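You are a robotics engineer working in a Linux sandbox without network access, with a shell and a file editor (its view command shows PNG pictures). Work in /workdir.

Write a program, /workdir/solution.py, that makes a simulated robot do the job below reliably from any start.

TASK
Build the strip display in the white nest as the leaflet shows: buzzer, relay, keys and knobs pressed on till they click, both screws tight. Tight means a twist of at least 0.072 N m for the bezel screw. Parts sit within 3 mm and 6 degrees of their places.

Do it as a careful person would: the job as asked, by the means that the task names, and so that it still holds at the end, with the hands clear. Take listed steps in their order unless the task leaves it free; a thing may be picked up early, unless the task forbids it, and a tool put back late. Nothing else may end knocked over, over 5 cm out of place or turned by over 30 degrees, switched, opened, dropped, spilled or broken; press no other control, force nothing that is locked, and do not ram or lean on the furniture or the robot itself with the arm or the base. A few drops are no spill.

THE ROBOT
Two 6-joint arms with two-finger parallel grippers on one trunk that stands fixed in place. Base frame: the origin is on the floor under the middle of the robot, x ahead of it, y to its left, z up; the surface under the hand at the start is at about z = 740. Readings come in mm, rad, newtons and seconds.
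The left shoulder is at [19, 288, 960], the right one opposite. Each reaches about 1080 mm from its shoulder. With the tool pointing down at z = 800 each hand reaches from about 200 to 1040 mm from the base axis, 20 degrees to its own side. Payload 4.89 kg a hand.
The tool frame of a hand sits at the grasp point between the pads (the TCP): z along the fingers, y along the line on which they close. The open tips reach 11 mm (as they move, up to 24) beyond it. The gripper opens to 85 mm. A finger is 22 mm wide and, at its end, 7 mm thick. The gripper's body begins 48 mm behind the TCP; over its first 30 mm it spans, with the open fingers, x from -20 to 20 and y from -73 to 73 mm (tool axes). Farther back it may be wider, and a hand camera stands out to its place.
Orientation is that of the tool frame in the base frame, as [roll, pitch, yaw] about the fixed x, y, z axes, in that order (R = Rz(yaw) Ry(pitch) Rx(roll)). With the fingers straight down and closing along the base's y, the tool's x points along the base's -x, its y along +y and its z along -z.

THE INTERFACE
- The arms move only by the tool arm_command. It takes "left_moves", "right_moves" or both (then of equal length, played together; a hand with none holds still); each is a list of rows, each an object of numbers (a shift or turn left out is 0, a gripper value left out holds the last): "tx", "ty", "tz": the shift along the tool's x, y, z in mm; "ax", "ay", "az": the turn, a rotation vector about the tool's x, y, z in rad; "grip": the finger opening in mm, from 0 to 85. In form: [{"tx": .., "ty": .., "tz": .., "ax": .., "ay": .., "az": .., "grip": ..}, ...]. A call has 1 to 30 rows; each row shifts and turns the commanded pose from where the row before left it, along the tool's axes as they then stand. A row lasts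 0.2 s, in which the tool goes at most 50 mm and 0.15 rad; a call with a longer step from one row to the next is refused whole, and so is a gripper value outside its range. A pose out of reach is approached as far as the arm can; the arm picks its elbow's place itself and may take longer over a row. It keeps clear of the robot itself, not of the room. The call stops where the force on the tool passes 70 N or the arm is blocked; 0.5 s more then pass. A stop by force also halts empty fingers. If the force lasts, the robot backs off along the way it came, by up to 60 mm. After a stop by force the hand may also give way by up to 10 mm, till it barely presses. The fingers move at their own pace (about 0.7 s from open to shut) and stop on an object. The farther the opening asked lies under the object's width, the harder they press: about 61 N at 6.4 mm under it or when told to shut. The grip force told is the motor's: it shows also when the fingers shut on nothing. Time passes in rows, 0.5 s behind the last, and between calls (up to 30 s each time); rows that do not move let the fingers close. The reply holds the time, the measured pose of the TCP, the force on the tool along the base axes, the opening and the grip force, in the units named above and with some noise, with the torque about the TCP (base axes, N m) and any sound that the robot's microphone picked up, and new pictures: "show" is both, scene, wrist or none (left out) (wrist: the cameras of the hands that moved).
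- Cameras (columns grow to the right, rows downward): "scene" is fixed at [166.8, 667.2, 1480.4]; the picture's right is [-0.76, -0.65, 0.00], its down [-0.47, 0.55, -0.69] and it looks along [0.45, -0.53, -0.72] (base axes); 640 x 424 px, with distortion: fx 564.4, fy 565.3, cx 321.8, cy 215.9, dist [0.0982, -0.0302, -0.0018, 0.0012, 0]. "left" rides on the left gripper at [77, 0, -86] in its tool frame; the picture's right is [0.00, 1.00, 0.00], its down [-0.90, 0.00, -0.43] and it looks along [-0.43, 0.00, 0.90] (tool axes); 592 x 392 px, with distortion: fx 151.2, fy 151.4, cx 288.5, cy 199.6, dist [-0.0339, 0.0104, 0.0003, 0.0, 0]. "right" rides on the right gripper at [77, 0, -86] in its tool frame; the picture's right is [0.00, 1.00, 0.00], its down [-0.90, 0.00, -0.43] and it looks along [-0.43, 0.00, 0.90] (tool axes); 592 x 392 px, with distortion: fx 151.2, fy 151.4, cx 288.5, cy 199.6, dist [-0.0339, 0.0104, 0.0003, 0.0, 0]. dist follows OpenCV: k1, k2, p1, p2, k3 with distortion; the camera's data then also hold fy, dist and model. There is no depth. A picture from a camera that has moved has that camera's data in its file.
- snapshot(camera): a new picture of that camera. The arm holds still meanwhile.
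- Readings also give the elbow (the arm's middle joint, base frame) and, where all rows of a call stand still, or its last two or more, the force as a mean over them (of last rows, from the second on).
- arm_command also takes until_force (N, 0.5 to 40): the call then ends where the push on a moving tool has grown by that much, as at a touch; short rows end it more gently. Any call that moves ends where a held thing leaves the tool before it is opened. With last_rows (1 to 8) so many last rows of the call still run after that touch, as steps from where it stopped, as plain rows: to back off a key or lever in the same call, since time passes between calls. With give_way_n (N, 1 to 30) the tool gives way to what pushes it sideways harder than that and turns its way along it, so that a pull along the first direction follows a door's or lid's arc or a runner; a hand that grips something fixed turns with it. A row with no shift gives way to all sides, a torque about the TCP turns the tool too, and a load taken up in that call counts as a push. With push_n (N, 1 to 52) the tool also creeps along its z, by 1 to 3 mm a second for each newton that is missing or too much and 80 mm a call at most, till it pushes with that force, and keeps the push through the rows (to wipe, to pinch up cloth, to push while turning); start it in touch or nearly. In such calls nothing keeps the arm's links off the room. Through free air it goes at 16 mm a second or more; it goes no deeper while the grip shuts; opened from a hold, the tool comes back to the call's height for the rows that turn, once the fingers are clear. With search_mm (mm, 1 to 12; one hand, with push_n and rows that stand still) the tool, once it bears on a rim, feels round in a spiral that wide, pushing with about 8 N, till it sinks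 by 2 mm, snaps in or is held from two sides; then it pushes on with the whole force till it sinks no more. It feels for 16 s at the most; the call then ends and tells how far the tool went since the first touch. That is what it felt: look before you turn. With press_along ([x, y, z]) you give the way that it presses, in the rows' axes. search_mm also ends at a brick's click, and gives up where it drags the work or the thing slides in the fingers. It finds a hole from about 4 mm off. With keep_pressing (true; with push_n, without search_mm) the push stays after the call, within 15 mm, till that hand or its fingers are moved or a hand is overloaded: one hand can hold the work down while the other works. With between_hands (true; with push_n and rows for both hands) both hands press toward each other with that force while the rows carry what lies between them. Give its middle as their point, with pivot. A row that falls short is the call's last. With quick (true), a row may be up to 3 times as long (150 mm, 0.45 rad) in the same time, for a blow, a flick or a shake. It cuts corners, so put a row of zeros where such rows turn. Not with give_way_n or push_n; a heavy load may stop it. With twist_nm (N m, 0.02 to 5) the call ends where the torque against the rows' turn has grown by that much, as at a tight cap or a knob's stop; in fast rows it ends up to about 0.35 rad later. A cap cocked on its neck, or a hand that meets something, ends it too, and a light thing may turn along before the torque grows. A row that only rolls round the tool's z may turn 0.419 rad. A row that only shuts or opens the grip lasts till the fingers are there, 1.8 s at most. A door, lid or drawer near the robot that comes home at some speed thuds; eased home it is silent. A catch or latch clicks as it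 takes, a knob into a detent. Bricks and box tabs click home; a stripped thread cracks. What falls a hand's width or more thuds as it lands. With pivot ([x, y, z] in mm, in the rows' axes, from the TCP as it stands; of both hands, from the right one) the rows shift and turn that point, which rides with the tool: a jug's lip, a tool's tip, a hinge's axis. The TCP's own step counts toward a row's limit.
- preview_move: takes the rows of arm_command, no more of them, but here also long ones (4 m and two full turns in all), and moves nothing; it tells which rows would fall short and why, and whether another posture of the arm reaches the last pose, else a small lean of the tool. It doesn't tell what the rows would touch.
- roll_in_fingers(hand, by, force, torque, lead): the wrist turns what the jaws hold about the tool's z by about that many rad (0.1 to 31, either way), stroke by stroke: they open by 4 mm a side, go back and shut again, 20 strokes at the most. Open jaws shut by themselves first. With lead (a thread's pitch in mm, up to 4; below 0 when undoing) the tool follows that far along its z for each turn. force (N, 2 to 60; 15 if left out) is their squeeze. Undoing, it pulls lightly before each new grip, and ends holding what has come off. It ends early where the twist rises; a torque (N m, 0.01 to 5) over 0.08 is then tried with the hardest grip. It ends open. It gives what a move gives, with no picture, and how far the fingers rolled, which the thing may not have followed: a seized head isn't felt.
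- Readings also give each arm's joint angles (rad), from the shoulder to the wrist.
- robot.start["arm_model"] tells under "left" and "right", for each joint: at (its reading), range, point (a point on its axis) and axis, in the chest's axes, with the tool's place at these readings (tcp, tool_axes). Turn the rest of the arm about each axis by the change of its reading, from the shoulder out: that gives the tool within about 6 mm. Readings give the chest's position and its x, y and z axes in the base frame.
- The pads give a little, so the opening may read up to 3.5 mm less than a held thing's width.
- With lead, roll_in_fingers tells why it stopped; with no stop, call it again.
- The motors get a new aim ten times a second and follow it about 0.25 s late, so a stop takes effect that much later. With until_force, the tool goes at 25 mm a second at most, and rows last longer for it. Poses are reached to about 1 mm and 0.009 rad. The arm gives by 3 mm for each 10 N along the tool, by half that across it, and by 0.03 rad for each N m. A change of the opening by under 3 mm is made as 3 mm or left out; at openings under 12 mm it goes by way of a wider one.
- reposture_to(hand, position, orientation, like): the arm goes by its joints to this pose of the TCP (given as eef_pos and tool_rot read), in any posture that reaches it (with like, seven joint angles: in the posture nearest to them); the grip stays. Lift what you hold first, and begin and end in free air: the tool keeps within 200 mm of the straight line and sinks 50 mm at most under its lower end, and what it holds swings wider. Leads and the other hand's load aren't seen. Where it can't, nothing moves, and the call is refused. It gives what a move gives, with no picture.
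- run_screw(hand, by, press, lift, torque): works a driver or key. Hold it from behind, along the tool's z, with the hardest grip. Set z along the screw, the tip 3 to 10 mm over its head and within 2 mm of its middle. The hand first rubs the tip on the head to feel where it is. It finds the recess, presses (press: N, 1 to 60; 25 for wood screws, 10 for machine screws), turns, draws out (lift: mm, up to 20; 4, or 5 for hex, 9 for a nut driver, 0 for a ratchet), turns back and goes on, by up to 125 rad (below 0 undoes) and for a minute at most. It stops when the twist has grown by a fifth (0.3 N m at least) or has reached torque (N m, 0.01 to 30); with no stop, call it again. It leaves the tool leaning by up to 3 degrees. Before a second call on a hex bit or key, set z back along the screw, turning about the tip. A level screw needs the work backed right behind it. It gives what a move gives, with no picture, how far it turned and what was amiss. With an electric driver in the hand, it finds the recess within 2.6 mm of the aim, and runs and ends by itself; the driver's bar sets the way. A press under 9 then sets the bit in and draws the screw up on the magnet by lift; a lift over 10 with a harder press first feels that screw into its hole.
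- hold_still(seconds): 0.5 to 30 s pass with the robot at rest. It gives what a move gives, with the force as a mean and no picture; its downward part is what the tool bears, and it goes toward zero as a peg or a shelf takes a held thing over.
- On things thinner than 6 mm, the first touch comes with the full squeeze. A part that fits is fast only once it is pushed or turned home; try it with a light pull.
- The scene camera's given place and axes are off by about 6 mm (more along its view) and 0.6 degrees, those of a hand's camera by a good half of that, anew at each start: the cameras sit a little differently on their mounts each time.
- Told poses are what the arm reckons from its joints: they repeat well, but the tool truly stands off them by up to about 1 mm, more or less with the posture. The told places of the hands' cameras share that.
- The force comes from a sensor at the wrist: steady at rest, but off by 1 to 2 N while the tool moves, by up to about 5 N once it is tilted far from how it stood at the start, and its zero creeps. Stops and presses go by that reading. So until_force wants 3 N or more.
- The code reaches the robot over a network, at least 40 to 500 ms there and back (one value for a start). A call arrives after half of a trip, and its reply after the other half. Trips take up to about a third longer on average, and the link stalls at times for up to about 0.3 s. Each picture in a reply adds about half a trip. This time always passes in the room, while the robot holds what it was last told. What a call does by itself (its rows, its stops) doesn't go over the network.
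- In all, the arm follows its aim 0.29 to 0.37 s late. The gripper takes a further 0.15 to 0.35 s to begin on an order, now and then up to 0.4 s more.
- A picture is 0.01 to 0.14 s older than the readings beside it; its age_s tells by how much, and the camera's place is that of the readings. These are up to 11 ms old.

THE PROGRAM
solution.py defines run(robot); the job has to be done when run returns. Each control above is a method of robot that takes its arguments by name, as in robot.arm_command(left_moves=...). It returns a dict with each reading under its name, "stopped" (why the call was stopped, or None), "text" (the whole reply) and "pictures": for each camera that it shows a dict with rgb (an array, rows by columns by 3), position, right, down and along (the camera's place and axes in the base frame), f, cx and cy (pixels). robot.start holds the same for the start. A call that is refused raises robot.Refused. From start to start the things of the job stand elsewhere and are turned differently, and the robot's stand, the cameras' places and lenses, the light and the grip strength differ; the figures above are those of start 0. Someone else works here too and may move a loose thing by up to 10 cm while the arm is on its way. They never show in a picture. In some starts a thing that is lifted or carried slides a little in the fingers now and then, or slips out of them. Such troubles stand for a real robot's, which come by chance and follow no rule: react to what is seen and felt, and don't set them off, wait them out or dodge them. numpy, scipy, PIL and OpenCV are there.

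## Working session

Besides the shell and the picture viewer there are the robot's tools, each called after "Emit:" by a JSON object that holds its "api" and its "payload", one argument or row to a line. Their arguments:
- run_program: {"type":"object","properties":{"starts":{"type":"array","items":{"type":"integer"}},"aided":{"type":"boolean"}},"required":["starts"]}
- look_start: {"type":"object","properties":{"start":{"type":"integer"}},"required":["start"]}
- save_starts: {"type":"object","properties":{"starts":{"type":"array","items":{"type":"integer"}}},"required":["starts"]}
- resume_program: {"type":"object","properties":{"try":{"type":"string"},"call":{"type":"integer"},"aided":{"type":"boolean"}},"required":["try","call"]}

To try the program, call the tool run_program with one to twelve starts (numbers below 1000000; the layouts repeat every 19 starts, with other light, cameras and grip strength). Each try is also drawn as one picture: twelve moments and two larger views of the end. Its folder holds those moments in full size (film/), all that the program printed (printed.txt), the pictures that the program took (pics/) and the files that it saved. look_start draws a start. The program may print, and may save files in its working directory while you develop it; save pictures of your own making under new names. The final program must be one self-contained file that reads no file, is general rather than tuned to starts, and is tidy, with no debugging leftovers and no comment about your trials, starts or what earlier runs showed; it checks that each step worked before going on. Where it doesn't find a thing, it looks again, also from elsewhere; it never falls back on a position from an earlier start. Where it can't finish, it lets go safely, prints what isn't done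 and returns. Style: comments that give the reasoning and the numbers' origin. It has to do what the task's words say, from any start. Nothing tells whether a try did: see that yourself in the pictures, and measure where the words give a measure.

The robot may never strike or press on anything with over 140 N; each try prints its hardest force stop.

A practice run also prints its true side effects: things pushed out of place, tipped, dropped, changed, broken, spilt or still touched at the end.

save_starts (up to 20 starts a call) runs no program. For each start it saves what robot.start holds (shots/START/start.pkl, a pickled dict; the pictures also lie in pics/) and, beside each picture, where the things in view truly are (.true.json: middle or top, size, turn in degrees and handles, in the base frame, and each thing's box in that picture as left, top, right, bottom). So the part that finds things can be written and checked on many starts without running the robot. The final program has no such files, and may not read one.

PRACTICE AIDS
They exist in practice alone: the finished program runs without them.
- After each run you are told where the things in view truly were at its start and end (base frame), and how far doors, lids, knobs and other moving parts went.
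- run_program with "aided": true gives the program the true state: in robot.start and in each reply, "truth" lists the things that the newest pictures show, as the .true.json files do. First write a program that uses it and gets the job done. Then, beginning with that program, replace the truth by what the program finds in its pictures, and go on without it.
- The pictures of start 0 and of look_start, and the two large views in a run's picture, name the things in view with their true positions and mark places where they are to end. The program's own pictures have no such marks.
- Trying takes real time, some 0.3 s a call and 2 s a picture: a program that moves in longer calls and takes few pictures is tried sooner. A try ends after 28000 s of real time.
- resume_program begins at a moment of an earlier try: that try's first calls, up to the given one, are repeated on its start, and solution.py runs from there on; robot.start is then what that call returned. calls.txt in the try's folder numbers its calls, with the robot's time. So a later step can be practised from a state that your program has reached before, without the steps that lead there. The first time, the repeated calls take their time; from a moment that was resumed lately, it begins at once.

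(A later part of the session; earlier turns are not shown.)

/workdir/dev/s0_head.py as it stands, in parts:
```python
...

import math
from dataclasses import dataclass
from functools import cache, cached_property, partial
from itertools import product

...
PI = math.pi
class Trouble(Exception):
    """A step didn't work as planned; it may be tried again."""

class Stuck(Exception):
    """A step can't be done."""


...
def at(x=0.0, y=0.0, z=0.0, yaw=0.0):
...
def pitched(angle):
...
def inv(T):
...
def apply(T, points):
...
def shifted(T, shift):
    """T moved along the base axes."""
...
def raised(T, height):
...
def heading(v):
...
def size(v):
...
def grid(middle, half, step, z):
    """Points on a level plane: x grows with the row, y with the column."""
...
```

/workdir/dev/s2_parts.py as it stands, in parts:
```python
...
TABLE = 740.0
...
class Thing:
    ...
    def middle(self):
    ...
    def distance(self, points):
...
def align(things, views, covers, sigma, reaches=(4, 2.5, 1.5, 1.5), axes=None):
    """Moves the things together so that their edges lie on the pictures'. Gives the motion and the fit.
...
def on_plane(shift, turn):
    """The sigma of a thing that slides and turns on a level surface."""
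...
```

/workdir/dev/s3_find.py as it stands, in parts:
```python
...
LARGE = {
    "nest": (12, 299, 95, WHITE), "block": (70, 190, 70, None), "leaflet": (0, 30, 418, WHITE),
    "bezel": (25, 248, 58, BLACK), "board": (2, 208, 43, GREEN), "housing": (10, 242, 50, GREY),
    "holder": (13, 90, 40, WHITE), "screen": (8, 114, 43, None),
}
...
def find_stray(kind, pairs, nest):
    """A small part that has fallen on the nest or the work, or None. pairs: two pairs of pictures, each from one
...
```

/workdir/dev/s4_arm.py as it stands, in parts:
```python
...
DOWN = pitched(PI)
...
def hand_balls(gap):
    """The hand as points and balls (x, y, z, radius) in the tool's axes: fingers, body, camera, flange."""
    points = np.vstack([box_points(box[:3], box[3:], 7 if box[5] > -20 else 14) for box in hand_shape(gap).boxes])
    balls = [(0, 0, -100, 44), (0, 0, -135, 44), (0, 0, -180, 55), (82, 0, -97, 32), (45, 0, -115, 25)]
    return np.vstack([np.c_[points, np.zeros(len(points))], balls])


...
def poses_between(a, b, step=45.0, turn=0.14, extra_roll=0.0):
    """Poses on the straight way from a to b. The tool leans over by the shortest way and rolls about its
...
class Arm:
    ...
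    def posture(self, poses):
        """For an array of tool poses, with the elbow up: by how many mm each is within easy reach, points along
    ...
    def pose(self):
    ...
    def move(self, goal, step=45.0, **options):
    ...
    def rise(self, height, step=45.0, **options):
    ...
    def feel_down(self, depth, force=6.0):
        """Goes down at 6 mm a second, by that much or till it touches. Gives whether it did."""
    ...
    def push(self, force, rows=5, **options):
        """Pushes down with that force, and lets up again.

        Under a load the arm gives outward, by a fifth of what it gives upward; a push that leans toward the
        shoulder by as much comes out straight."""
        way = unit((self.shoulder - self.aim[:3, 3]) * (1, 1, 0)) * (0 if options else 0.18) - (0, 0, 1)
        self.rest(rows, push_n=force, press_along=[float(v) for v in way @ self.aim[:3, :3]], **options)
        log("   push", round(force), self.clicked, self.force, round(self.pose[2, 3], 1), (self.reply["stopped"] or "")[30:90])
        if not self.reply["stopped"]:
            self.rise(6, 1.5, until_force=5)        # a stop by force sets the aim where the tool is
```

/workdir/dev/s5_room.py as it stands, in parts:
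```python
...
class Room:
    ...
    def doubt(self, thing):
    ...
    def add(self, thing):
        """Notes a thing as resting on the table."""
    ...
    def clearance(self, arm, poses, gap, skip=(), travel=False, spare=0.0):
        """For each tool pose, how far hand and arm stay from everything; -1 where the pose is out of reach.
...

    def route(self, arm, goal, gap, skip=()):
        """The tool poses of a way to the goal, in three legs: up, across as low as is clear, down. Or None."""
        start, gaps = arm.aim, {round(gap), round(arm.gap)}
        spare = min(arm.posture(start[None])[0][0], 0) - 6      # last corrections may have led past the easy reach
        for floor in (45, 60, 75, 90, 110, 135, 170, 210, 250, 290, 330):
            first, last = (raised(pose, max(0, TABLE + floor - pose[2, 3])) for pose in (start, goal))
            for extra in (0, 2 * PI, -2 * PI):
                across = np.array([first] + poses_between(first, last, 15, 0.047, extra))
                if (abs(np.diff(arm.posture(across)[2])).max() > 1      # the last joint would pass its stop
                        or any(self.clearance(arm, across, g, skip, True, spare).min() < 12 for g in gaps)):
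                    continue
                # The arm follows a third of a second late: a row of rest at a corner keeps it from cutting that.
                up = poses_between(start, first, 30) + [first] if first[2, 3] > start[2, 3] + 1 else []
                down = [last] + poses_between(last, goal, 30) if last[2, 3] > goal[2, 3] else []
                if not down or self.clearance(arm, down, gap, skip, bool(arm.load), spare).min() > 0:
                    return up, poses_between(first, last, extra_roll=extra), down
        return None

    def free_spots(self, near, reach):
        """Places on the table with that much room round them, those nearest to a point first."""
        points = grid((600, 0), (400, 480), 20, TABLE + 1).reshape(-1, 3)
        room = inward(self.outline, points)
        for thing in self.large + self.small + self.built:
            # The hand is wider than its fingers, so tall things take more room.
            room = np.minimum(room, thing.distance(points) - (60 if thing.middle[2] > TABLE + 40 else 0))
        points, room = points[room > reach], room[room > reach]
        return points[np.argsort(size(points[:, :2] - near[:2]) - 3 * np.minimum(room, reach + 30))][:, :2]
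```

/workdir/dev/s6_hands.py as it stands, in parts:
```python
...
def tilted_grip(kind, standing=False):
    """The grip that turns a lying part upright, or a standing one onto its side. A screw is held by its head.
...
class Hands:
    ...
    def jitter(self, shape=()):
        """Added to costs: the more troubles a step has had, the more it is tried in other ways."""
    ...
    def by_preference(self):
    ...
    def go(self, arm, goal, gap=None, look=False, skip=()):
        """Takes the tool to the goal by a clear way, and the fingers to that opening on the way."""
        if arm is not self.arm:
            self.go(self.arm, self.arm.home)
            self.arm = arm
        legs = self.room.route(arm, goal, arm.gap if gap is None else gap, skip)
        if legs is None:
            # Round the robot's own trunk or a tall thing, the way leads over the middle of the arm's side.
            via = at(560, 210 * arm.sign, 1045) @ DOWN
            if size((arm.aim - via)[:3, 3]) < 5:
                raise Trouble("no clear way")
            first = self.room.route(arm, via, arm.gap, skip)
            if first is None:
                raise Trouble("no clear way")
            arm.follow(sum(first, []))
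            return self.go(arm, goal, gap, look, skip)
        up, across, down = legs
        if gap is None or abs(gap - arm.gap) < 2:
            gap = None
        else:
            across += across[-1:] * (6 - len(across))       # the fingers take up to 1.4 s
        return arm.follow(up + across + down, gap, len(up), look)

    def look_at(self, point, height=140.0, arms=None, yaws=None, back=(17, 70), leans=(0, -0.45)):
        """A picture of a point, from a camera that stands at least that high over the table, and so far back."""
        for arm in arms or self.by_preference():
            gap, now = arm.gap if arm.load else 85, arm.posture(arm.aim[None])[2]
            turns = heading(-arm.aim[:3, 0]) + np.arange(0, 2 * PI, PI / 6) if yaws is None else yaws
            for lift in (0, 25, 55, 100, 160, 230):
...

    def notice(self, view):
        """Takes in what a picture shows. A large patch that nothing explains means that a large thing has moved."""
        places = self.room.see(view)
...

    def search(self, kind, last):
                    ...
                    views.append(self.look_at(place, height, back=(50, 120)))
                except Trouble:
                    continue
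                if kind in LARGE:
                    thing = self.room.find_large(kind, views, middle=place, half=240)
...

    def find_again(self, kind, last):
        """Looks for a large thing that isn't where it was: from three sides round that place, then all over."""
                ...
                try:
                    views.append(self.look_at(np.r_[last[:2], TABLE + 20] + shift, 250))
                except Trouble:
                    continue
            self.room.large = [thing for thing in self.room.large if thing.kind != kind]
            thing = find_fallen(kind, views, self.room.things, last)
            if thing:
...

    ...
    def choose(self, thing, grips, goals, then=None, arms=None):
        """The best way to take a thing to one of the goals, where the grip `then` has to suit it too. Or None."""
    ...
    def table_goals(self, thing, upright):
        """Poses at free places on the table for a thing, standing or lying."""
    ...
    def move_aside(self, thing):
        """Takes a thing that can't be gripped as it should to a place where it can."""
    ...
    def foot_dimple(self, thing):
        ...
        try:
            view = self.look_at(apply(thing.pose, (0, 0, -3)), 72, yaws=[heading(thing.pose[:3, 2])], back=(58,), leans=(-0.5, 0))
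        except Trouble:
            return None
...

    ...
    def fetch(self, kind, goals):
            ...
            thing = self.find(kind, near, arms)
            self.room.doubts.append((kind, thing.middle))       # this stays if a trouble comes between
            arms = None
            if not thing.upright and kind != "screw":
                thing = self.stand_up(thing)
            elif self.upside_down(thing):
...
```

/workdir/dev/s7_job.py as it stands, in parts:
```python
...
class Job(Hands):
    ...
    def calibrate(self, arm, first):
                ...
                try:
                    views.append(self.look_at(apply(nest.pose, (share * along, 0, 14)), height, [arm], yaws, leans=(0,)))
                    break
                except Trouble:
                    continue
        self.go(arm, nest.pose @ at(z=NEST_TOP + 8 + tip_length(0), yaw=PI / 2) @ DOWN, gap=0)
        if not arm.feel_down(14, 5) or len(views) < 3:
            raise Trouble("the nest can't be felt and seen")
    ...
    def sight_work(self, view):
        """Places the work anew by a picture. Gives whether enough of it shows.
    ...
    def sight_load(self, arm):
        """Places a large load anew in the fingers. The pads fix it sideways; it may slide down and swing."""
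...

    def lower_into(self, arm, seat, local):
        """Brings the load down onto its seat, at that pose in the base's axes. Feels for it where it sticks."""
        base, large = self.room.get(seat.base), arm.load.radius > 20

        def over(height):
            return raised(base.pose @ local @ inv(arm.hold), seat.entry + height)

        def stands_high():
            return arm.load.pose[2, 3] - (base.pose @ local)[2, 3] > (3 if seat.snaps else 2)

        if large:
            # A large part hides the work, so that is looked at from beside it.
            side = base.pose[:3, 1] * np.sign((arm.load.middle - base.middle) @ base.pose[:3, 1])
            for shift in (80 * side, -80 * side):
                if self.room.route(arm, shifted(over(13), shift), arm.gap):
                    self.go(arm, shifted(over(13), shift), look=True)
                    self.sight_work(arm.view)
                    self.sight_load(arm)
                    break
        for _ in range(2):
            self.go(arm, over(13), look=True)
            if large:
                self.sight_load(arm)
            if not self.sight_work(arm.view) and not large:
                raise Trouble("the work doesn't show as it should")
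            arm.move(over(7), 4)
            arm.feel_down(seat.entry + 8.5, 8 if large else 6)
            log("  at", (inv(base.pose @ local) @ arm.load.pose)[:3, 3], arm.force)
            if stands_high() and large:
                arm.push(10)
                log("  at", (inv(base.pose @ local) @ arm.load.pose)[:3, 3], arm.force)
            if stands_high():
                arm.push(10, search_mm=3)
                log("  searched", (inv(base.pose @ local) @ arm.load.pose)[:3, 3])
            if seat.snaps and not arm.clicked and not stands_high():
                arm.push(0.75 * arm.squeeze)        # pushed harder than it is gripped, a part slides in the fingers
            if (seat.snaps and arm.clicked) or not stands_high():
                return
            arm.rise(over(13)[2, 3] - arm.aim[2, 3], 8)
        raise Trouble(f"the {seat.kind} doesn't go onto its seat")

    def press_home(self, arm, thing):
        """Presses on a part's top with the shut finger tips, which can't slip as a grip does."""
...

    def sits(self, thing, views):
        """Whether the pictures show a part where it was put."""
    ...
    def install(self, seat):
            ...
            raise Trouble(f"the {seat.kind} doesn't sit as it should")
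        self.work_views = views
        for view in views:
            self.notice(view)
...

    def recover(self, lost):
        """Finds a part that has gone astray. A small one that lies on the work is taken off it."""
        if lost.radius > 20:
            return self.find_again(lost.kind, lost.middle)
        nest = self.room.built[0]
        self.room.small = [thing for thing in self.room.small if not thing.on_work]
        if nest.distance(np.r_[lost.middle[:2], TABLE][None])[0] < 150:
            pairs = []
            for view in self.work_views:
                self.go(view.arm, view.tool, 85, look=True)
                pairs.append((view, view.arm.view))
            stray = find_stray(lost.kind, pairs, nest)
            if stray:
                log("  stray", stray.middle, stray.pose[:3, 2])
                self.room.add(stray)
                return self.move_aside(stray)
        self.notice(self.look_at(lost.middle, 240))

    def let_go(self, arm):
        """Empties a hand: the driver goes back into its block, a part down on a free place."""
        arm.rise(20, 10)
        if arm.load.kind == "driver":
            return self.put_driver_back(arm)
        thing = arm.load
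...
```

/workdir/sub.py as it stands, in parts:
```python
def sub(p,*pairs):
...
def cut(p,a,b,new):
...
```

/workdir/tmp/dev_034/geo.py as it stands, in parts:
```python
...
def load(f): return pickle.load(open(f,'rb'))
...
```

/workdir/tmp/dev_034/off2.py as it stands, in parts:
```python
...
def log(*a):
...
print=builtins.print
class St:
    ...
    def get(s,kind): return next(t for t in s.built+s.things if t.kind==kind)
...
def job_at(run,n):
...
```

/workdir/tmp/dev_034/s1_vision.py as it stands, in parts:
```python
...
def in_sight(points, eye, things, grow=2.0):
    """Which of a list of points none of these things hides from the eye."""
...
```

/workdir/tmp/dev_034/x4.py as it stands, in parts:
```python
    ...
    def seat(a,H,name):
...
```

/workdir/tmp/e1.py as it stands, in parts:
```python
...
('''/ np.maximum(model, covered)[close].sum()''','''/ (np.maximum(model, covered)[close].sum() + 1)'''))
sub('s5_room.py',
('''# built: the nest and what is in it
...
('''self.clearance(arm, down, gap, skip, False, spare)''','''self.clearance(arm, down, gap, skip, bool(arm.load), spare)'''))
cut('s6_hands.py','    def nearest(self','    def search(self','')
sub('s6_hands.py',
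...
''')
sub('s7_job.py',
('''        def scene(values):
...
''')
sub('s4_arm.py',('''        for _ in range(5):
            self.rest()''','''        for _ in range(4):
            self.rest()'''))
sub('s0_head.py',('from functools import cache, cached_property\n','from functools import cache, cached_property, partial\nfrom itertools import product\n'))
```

```bash
cd /workdir && cat sub.py mk2.sh dev/dbg.py | head -120
```

```text
def sub(p,*pairs):
    p='/workdir/dev/'+p; s=open(p).read()
    for a,b in pairs:
        assert s.count(a)==1,(p,a,s.count(a)); s=s.replace(a,b)
    open(p,'w').write(s)
def cut(p,a,b,new):
    "replace from a up to (not including) b"
    p='/workdir/dev/'+p; s=open(p).read(); assert s.count(a)==1,(a,s.count(a)); i=s.index(a); j=s.index(b,i+1) if b else len(s)
    open(p,'w').write(s[:i]+new+s[j:])
#!/bin/bash
# usage: ./mk2.sh [extra dev files]  -> solution.py with logging and tape;  FINAL=1 ./mk2.sh -> clean file
cd /workdir/dev
if [ -n "$FINAL" ]; then cat s[0-9]_*.py | grep -vE '^\s*log\(' > ../solution.py; exit; fi
cat s[0-9]_*.py > ../solution.py; printf '\n\n' >> ../solution.py; cat dbg.py "$@" >> ../solution.py
if [ -n "$R" ]; then A="'${R%:*}',${R#*:}"; else A="None"; fi
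printf '\nlog=say\n_run=run\ndef run(robot): _run(Tape(robot,%s))\n' "$A" >> ../solution.py
import pickle
def keep(view,name):
    pickle.dump(dict(rgb=view.rgb.astype(np.uint8),focal=view.focal,centre=view.centre,dist=view.dist,pose=view.pose,tool=view.tool,gap=view.gap),open(name+'.view','wb'))
np.set_printoptions(precision=2,suppress=True,linewidth=170)
def down(x,y,z,yaw=0): return at(x,y,z,yaw)@DOWN
def extra(r):
    L=r['text'].split('\n'); return ' | '.join(l for l in L if not l.startswith(('clock','left_','right_','chest','left joints','right joints','hardest','stops so')))[:260]
def pack(r):
    r=dict(r); r['pictures']={k:{**p,'rgb':cv2.imencode('.png',np.ascontiguousarray(p['rgb']),[cv2.IMWRITE_PNG_COMPRESSION,1])[1]} for k,p in (r.get('pictures') or {}).items()}; return r
def unpack(r):
    r=dict(r); r['pictures']={k:{**p,'rgb':cv2.imdecode(p['rgb'],-1)} for k,p in r['pictures'].items()}; return r
def read_tape(d):
    out=[]
    with open('/workdir/runs/%s/tape.pkl'%d,'rb') as f:
        while True:
            try: out.append(pickle.load(f))
            except (EOFError,pickle.UnpicklingError): return out
class TapeEnd(BaseException): pass
class Tape:
    def __init__(s,robot,src=None,upto=0,write=True):
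        s.robot,s.n,s.upto=robot,0,upto; s.Refused=robot.Refused if robot else type('Refused',(Exception,),{})
        s.old=read_tape(src) if src else None
        s.file=open('tape.pkl','wb') if write else None
        s.start=unpack(s.old[0][2]) if src else robot.start; s.put(('start',{},pack(s.start)))
        global TAPE; TAPE=s
    def put(s,x):
        if s.file: pickle.dump(x,s.file); s.file.flush()
    def state(s):
        J=globals().get('JOB')
        if J and s.file:
            g=lambda L:[(t.kind,t.pose) for t in L]; R=J.room
            with open('state.pkl','ab') as f: pickle.dump((s.n,dict(arms={a.side:(a.mount,a.offset,a.load and a.load.kind,a.hold) for a in J.arms},outline=R.outline,large=g(R.large),small=g(R.small),built=g(R.built))),f)
    def __getattr__(s,name):
        def call(**k):
            s.n+=1
            if s.old and s.n<=s.upto:
                if s.n>=len(s.old): raise TapeEnd()
                e=s.old[s.n]; s.put(e)
                if e[0]!=name or set(e[1])!=set(k): print('TAPE MISMATCH',s.n,name,list(k),e[0],list(e[1]))
                if isinstance(e[2],str): raise s.Refused(e[2])
                return unpack(e[2])
            if s.robot is None: raise TapeEnd()
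            try: r=getattr(s.robot,name)(**k)
            except s.Refused as e: s.put((name,k,str(e))); raise
            s.put((name,k,pack(r))); s.state(); return r
        return call
import builtins
def say(*a):
    line='#%d '%TAPE.n+' '.join(str(x) for x in a).replace('np.float64','').replace('np.float32','').replace('array','')
    if TAPE.robot is None: builtins.print(line)
    else:
        with open('log.txt','a') as f: f.write(line+'\n')
def print(*a):
    if 'TAPE' not in globals(): return builtins.print(*a)
    say(*a)
    if TAPE.robot is not None: builtins.print('#%d'%TAPE.n,' '.join(map(str,a))[:130])
if 'Job' in globals():
    _init=Job.__init__
    def _hook(s,robot):
        global JOB; _init(s,robot); JOB=s
    Job.__init__=_hook
```

```bash
cd /workdir && cp -r dev tmp/dev_035 && python3 - <<'E'
from sub import *
sub('s4_arm.py',
 ("balls = [(0, 0, -100, 44), (0, 0, -135, 44), (0, 0, -180, 55), (82, 0, -97, 32), (45, 0, -115, 25)]",
  "balls = [(0, 0, -100, 60), (0, 0, -140, 60), (0, 0, -180, 60), (82, 0, -97, 32), (45, 0, -115, 25)]"),
 ("""        if not self.reply["stopped"]:
            self.rise(6, 1.5, until_force=5)        # a stop by force sets the aim where the tool is
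""","""        if not self.reply["stopped"]:
            # A stop by force sets the aim on this line, level with the tool. Any other line would drag the work.
            self.move(shifted(self.aim, -6 * way), 1.5, until_force=5)
"""))
cut('s5_room.py',"    def route(","    def free_spots",'''    def direct_route(self, arm, start, goal, gap, skip):
        """The tool poses of a way, in three legs: up, across as low as is clear, down. Or None."""
        gaps = {round(gap), round(arm.gap)}
        spare = min(arm.posture(start[None])[0][0], 0) - 6      # last corrections may have led past the easy reach
        for floor in (45, 60, 75, 90, 110, 135, 170, 210, 250, 290, 330):
            first, last = (raised(pose, max(0, TABLE + floor - pose[2, 3])) for pose in (start, goal))
            for extra in (0, 2 * PI, -2 * PI):
                across = np.array([first] + poses_between(first, last, 15, 0.047, extra))
                if (abs(np.diff(arm.posture(across)[2])).max() > 1      # the last joint would pass its stop
                        or any(self.clearance(arm, across, g, skip, True, spare).min() < 12 for g in gaps)):
                    continue
                # The arm follows a third of a second late: a row of rest at a corner keeps it from cutting that.
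                up = poses_between(start, first, 30) + [first] if first[2, 3] > start[2, 3] + 1 else []
                down = [last] + poses_between(last, goal, 30) if last[2, 3] > goal[2, 3] else []
                if not down or self.clearance(arm, down, gap, skip, bool(arm.load), spare).min() > 0:
                    return up, poses_between(first, last, extra_roll=extra), down
        return None

    def route(self, arm, goal, gap, skip=()):
        """A way from the arm's aim. Round the robot's trunk or a tall thing, it leads over the middle of its side."""
        legs = self.direct_route(arm, arm.aim, goal, gap, skip)
        if legs:
            return legs
        via = at(560, 210 * arm.sign, 1045) @ DOWN
        second = self.direct_route(arm, via, goal, gap, skip)
        first = second and self.direct_route(arm, arm.aim, via, arm.gap, skip)
        return first and (sum(first, []) + [via] + second[0], *second[1:])

''')
cut('s6_hands.py',"        if arm is not self.arm:\n            self.go(self.arm, self.arm.home)","        up, across, down = legs",'''        legs = self.room.route(arm, goal, arm.gap if gap is None else gap, skip)
        if legs is None:
            arm.mishaps += 1
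            raise NoWay("no clear way is found")
        if arm is not self.arm:
            self.go(self.arm, self.arm.home)
            self.arm = arm
''')
cut('s6_hands.py',"    def look_at(","    def notice(",'''    def viewpoints(self, arm, point, height, yaws, back, leans):
        """Clear tool poses from which the camera sees a point, the lower and the nearer ones first."""
        gap, now = arm.gap if arm.load else 85, arm.posture(arm.aim[None])[2]
        turns = heading(-arm.aim[:3, 0]) + np.arange(0, 2 * PI, PI / 6) if yaws is None else yaws
        covers = [thing for thing in self.room.large if thing.distance(point[None])[0] > 0]
        for lift, lean, far in product((0, 25, 55, 100, 160, 230), leans, back):
            eyes = [at(*point[:2], TABLE + height + lift, yaw) @ at(-far * (1 + lift / height)) for yaw in turns]
            tools = np.array([eye @ pitched(lean) @ DOWN @ at(*-arm.mount[:3, 3]) for eye in eyes])
            room = self.room.clearance(arm, tools, gap, travel=True)
            for k in np.argsort(abs(arm.posture(tools)[2] - now) + self.jitter(len(tools))):
                if room[k] > 10 and in_sight(point[None], eyes[k][:3, 3], covers)[0]:
                    yield tools[k], gap

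    def look_at(self, point, height=140.0, arms=None, yaws=None, back=(17, 70), leans=(0, -0.45)):
        """A picture of a point, from a camera that stands at least that high over the table, and so far back."""
        for arm in arms or self.by_preference():
            for tool, gap in islice(self.viewpoints(arm, point, height, yaws, back, leans), 3):
                with suppress(NoWay):
                    self.go(arm, tool, gap, look=True)
                    return arm.view
        raise NoWay("a place can't be looked at")

''')
sub('s0_head.py',
 ("import math\n","import math\nfrom contextlib import suppress\n"),
 ("from itertools import product","from itertools import islice, product"),
 ("class Stuck(Exception):",'''class NoWay(Trouble):
    """An arm can't get to a pose; nothing has moved."""


class Stuck(Exception):'''))
sub('s6_hands.py',
 ("""                except Trouble:
                    continue
                if kind in LARGE:""","""                except NoWay:
                    continue
                if kind in LARGE:"""),
 ("""                try:
                    views.append(self.look_at(np.r_[last[:2], TABLE + 20] + shift, 250))
                except Trouble:
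                    continue
""","""                with suppress(NoWay):
                    views.append(self.look_at(np.r_[last[:2], TABLE + 20] + shift, 250))
"""),
 ("""back=(58,), leans=(-0.5, 0))
        except Trouble:""","""back=(58,), leans=(-0.5, 0))
        except NoWay:"""),
 ("""            self.room.doubts.append((kind, thing.middle))       # this stays if a trouble comes between
            arms = None
            if not thing.upright and kind != "screw":
""","""            failed_here = self.troubles and self.room.doubt(thing) and thing.radius < 20
            self.room.doubts.append((kind, thing.middle))       # this stays if a trouble comes between
            arms = None
            if failed_here:
                thing = self.move_aside(thing)
            elif not thing.upright and kind != "screw":
"""))
sub('s7_job.py',
 ("""                try:
                    views.append(self.look_at(apply(nest.pose, (share * along, 0, 14)), height, [arm], yaws, leans=(0,)))
                    break
                except Trouble:
                    continue
""","""                with suppress(NoWay):
                    views.append(self.look_at(apply(nest.pose, (share * along, 0, 14)), height, [arm], yaws, leans=(0,)))
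                    break
"""))
E
grep -n "mishaps" dev/s*.py
```

```text
dev/s4_arm.py:48:        self.mishaps = 0                    # moves that ended short, in the present step
dev/s4_arm.py:132:                    self.mishaps += 1
dev/s6_hands.py:120:        return sorted(self.arms, key=lambda arm: (arm.mishaps, arm is not self.arm))
dev/s6_hands.py:126:            arm.mishaps += 1
dev/s6_hands.py:270:                fixed = grip.cost + 1.5 * (arm is not self.arm) + 3 * arm.mishaps + self.jitter()
dev/s7_job.py:388:            arm.mishaps = 0
```

```bash
cd /workdir && python3 - <<'E'
from sub import *
cut('s7_job.py',"    def lower_into(","    def press_home(",'''    def lower_into(self, arm, seat, local):
        """Brings the load down onto its seat, at that pose in the base's axes. Feels for it where it sticks."""
        base, large, screw = self.room.get(seat.base), arm.load.radius > 20, seat.kind == "screw"

        def over(height):
            return raised(base.pose @ local @ inv(arm.hold), seat.entry + height)

        def stands_high():
            return arm.load.pose[2, 3] - (base.pose @ local)[2, 3] > (3 if seat.snaps else 1.2 if screw else 2)

        if large:
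            # A large part hides the work, so that is looked at from beside it.
            side = base.pose[:3, 1] * np.sign((arm.load.middle - base.middle) @ base.pose[:3, 1])
            for shift in (80 * side, -80 * side):
                with suppress(NoWay):
                    self.go(arm, shifted(over(13), shift), look=True)
                    self.sight_work(arm.view)
                    self.sight_load(arm)
                    break
        for _ in range(2):
            self.go(arm, over(13), look=True)
            if large:
                self.sight_load(arm)
            if not self.sight_work(arm.view) and not large:
                raise Trouble("the work doesn't show as it should")
            if screw:
                # Held by its head, a screw swings over when its tip is dragged: it is lifted from spot to spot.
                # A millimetre below its seat, the pads would meet the bezel.
                for shift in sorted(grid((0, 0), 2, 1, 0).reshape(-1, 3), key=size)[:21]:
                    arm.move(shifted(over(4), shift), 4)
                    arm.feel_down(seat.entry + 4, 5)
                    log("  at", (inv(base.pose @ local) @ arm.load.pose)[:3, 3], arm.force)
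                    if not stands_high():
                        return
            else:
                arm.move(over(7), 4)
                arm.feel_down(seat.entry + 8.5, 8 if large else 6)
                log("  at", (inv(base.pose @ local) @ arm.load.pose)[:3, 3], arm.force)
                if stands_high() and large:
                    arm.push(10)
                    log("  at", (inv(base.pose @ local) @ arm.load.pose)[:3, 3], arm.force)
                if stands_high():
                    arm.push(10, search_mm=3)
                    log("  searched", (inv(base.pose @ local) @ arm.load.pose)[:3, 3])
                if seat.snaps and not arm.clicked and not stands_high():
                    arm.push(0.75 * arm.squeeze)        # pushed harder than it is gripped, a part slides in the fingers
                if (seat.snaps and arm.clicked) or not stands_high():
                    return
            arm.rise(over(13)[2, 3] - arm.aim[2, 3], 8)
        raise Trouble(f"the {seat.kind} doesn't go onto its seat")

''')
cut('s7_job.py',"    def recover(","    def let_go(",'''    def recover(self, lost):
        """Finds a part that has gone astray. A small one that lies on the work is taken off it."""
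        def on_table():
            return sum(thing.kind == lost.kind and not thing.hemmed for thing in self.room.small)

        if lost.radius > 20:
            return self.find_again(lost.kind, lost.middle)
        nest = self.room.built[0]
        self.room.small = [thing for thing in self.room.small if not thing.on_work]
        before = on_table()
        self.notice(self.look_at(lost.middle, 220))
        if on_table() <= before and nest.distance(np.r_[lost.middle[:2], TABLE][None])[0] < 150:
            pairs = []
            for view in self.work_views:
                self.go(view.arm, view.tool, 85, look=True)
                pairs.append((view, view.arm.view))
            stray = find_stray(lost.kind, pairs, nest)
            if stray and stray.on_work:
                log("  stray", stray.middle, stray.pose[:3, 2])
                self.room.add(stray)
                self.move_aside(stray)

''')
sub('s7_job.py',
("""    def sits(self, thing, views):""",'''    def check_work(self, views):
        """Stops where the work has come out of its nest: the hands would run into it."""
        work = [thing for thing in self.room.built[1:] if thing.kind in LARGE]
        as_thought = align(work, views, self.room.things, on_plane(1, 0.008), (3, 2, 1.5, 1.5))[1]
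        log("  check", round(as_thought.share, 2))
        if as_thought.share < 0.6:
            motion, found = align(work, views, self.room.things, (5, 5, 4, 0.1, 0.03, 0.04), (8, 6, 4, 3, 2, 1.5), work[0].pose)
            log("  shifted", found.values, round(found.share, 2))
            if found.share > as_thought.share + 0.2 and size(apply(motion, work[0].corners) - work[0].corners).max() > 4:
                raise Stuck("the work has come out of its nest")

    def sits(self, thing, views):'''),
("""        self.work_views = views
""","""        self.check_work(views)
        self.work_views = views
"""))
E
cat > tmp/t1.py <<'E'
exec(open('/workdir/dev/off2.py').read())
for run,n in (('035_start41',195),('035_start41',167),('035_start42',207),('034_start32',112)):
    J,s=job_at(run,n)
    try: J.check_work([s.views[n-1],s.views[n]])
    except Stuck as e: print(e)
J,s=job_at('035_start48',132)
for a in J.by_preference():
    for tool,gap in islice(J.viewpoints(a,np.array([594,-392,745.]),140,None,(17,70),(0,-0.45)),3): 
        t=time.time(); print(a.side,tool[:3,3],bool(J.room.route(a,tool,gap)),time.time()-t)
J,s=job_at('035_start31',115)
t=s.get('blue key'); J.choose(t,[tilted_grip(t.kind)],J.table_goals(t,True))
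E
python3 tmp/t1.py; cat tmp/plans.py | head -40
```

```text
  check 0.41
  shifted [-0.25 -4.05  0.67  0.23 -0.01  0.01] 0.44
  check 0.93
  check 0.75
  check 0.5
  shifted [ 3.99 -2.9   5.48 -0.02 -0.01  0.  ] 0.87
the work has come out of its nest
left [ 619.95 -404.38  838.98] False 0.3262453079223633
left [ 610.28 -415.7   838.98] False 0.3327608108520508
left [ 609.12 -398.13  863.98] True 0.18210291862487793
right [ 621.1  -338.37  799.13] True 0.014498472213745117
right [ 644.29 -359.1   799.13] True 0.013829469680786133
right [ 590.65 -332.    799.13] True 0.013795852661132812
  plan blue key None
"plans for all parts at the true places of all layouts"
exec(open('/workdir/dev/off2.py').read())
VERB=False
NAME={'rear housing':'housing','circuit board':'board','orange spacer':'spacer','screen module':'screen','front bezel':'bezel','round buzzer':'buzzer','yellow relay':'relay','red key cap':'red key','blue key cap':'blue key','white key cap':'white key','bezel screw':'screw','silver knob':'knob'}
class Rb: start=unpack(read_tape('029_start3')[0][2])
def setup(s):
    J=Job(Rb); J.search=lambda *a:None
    f='/workdir/tmp/room%d.pkl'%s
    if not os.path.exists(f):
        J.map_room(survey_views(s)); R=J.room; pickle.dump((R.outline,[(t.kind,t.pose) for t in R.large+R.built],[(t.kind,t.pose) for t in R.small]),open(f,'wb'))
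    R=J.room; R.outline,big,small=pickle.load(open(f,'rb'))
    R.large=[Thing(*t) for t in big if t[0]!='nest']; R.built=[Thing(*t) for t in big if t[0]=='nest']; R.small=[]
    seen=[]
    for g in glob.glob('/workdir/shots/%d/pics/*.true.json'%s):
        d=json.load(open(g))
        for t in (d if isinstance(d,list) else next(v for v in d.values() if isinstance(v,list))):
            k=NAME.get(t['name']); m=np.array(t.get('centre',t.get('top',[0,0,0])))
            if k and SHAPES[k].bounds[1][0]<20 and not any(size(m-o)<3 for o in seen):
                seen.append(m); yaw=math.radians(t.get('yaw',0))
                near=[p for kk,p in small if kk==k and size(p[:2,3]-m[:2])<25]
                if k in SWITCHES or k=='screw':
                    yaw=heading(near[0][:3,2]) if near else yaw
                    R.small.append(Thing(k,at(*m[:2],TABLE,yaw)@at(6*(k=='screw'))@LYING[k]))
                else: R.small.append(Thing(k,at(*m[:2],TABLE,yaw)))
    for k,p in small:
        if k=='knob' and not any(size(p[:2,3]-o[:2])<15 for o in seen): R.small.append(Thing(k,p))
    for a in J.arms: a.aim=a.home
    return J
if __name__=='__main__':
  for s in map(int,sys.argv[1:]):
    J=setup(s); R=J.room; out=[]
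    for seat in leaflet_seats():
        base=R.get(seat.base); goals=[base.pose@seat.pose@t for t in turns_of(seat.kind)]
        th=J.room.nearest(seat.kind,goals[0][:3,3]); how=''
        if th is None: out.append(seat.kind+':missing'); continue
        for flip in ((0,1) if not th.upright else (0,)):
            if flip: th.pose=th.pose@inv(LYING[th.kind])@at(-6*(th.kind=='screw'))@at(yaw=PI)@at(6*(th.kind=='screw'))@LYING[th.kind]
            if th.upright: p=J.choose(th,plain_grips(th),goals)
            elif th.kind=='screw': p=J.choose(th,[tilted_grip('screw')],goals)
            else: p=J.choose(th,[tilted_grip(th.kind)],J.table_goals(th,True))
```

```bash
cd /workdir && python3 - <<'E'
from sub import *
cut('s7_job.py',"    def check_work(","    def sits(",'''    def check_work(self, views):
        """No hand may come near work that has left its nest. In it, three quarters of its edges show, or more."""
        work = [thing for thing in self.room.built[1:] if thing.kind in LARGE]
        found = align(work, views, self.room.things, on_plane(1, 0.008), (3, 2, 1.5, 1.5))[1]
        log("  check", round(found.share, 2))
        if found.share < 0.55:
            raise Trouble("the work doesn't lie in its nest as it should")

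''')
E
(python3 tmp/plans.py 0 1 2 3 4 5 6 7 9 > tmp/p1.txt 2>&1 &  python3 tmp/plans.py 10 11 12 13 14 15 16 17 18 > tmp/p2.txt 2>&1; wait); cat tmp/p1.txt tmp/p2.txt | cut -c1-330
```

```text
0 red key:m blue key:m spacer:8 spacer:8 screw:m screw:m driver:rr
1 red key:m blue key:mm white key:m spacer:12 spacer:9 spacer:m screw:mm screw:mm driver:ll
2 red key:mm blue key:m white key:m spacer:8 spacer:8 screw:mm screw:m driver:rr
3 red key:mm blue key:m white key:m spacer:8 spacer:8 screw:m screw:m driver:rr
4 blue key:m white key:m spacer:8 spacer:8 screw:m screw:mm driver:rr
5 red key:m blue key:m white key:mm spacer:8 spacer:8 screw:m screw:m9 driver:ll
6 red key:mm blue key:mm white key:m spacer:8 spacer:8 screw:mm screw:mm driver:rr
7 red key:m spacer:8 spacer:8 screw:m screw:mm driver:rr
9 red key:m white key:mm spacer:8 spacer:8 screw:mm driver:rr
10 red key:mm white key:mm spacer:8 spacer:8 screw:m screw:m driver:ll
11 red key:mm blue key:m white key:10m spacer:8 spacer:8 screw:m screw:m driver:rr
12 red key:m blue key:m white key:mm spacer:9 spacer:8 screw:m screw:m driver:rr knob:missing
13 buzzer:m relay:m red key:mm blue key:m10 white key:mm spacer:8 spacer:8 spacer:m screen:m bezel:m screw:m screw:m driver:ll
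14 red key:m blue key:mm spacer:8 spacer:8 screw:m screw:mm driver:rr
15 red key:m blue key:mm spacer:8 spacer:8 screw:mm screw:mm driver:ll
16 red key:mm white key:mm spacer:9 spacer:8 screw:m screw:mm driver:rr
17 blue key:m white key:mm spacer:9 spacer:8 screw:m driver:rr
18 red key:m blue key:m white key:mm spacer:8 spacer:8 screw:13 driver:rr knob:missing
```

```bash
cd /workdir && ./mk2.sh && python3 -c "import solution"
```

```text
(no output)
```

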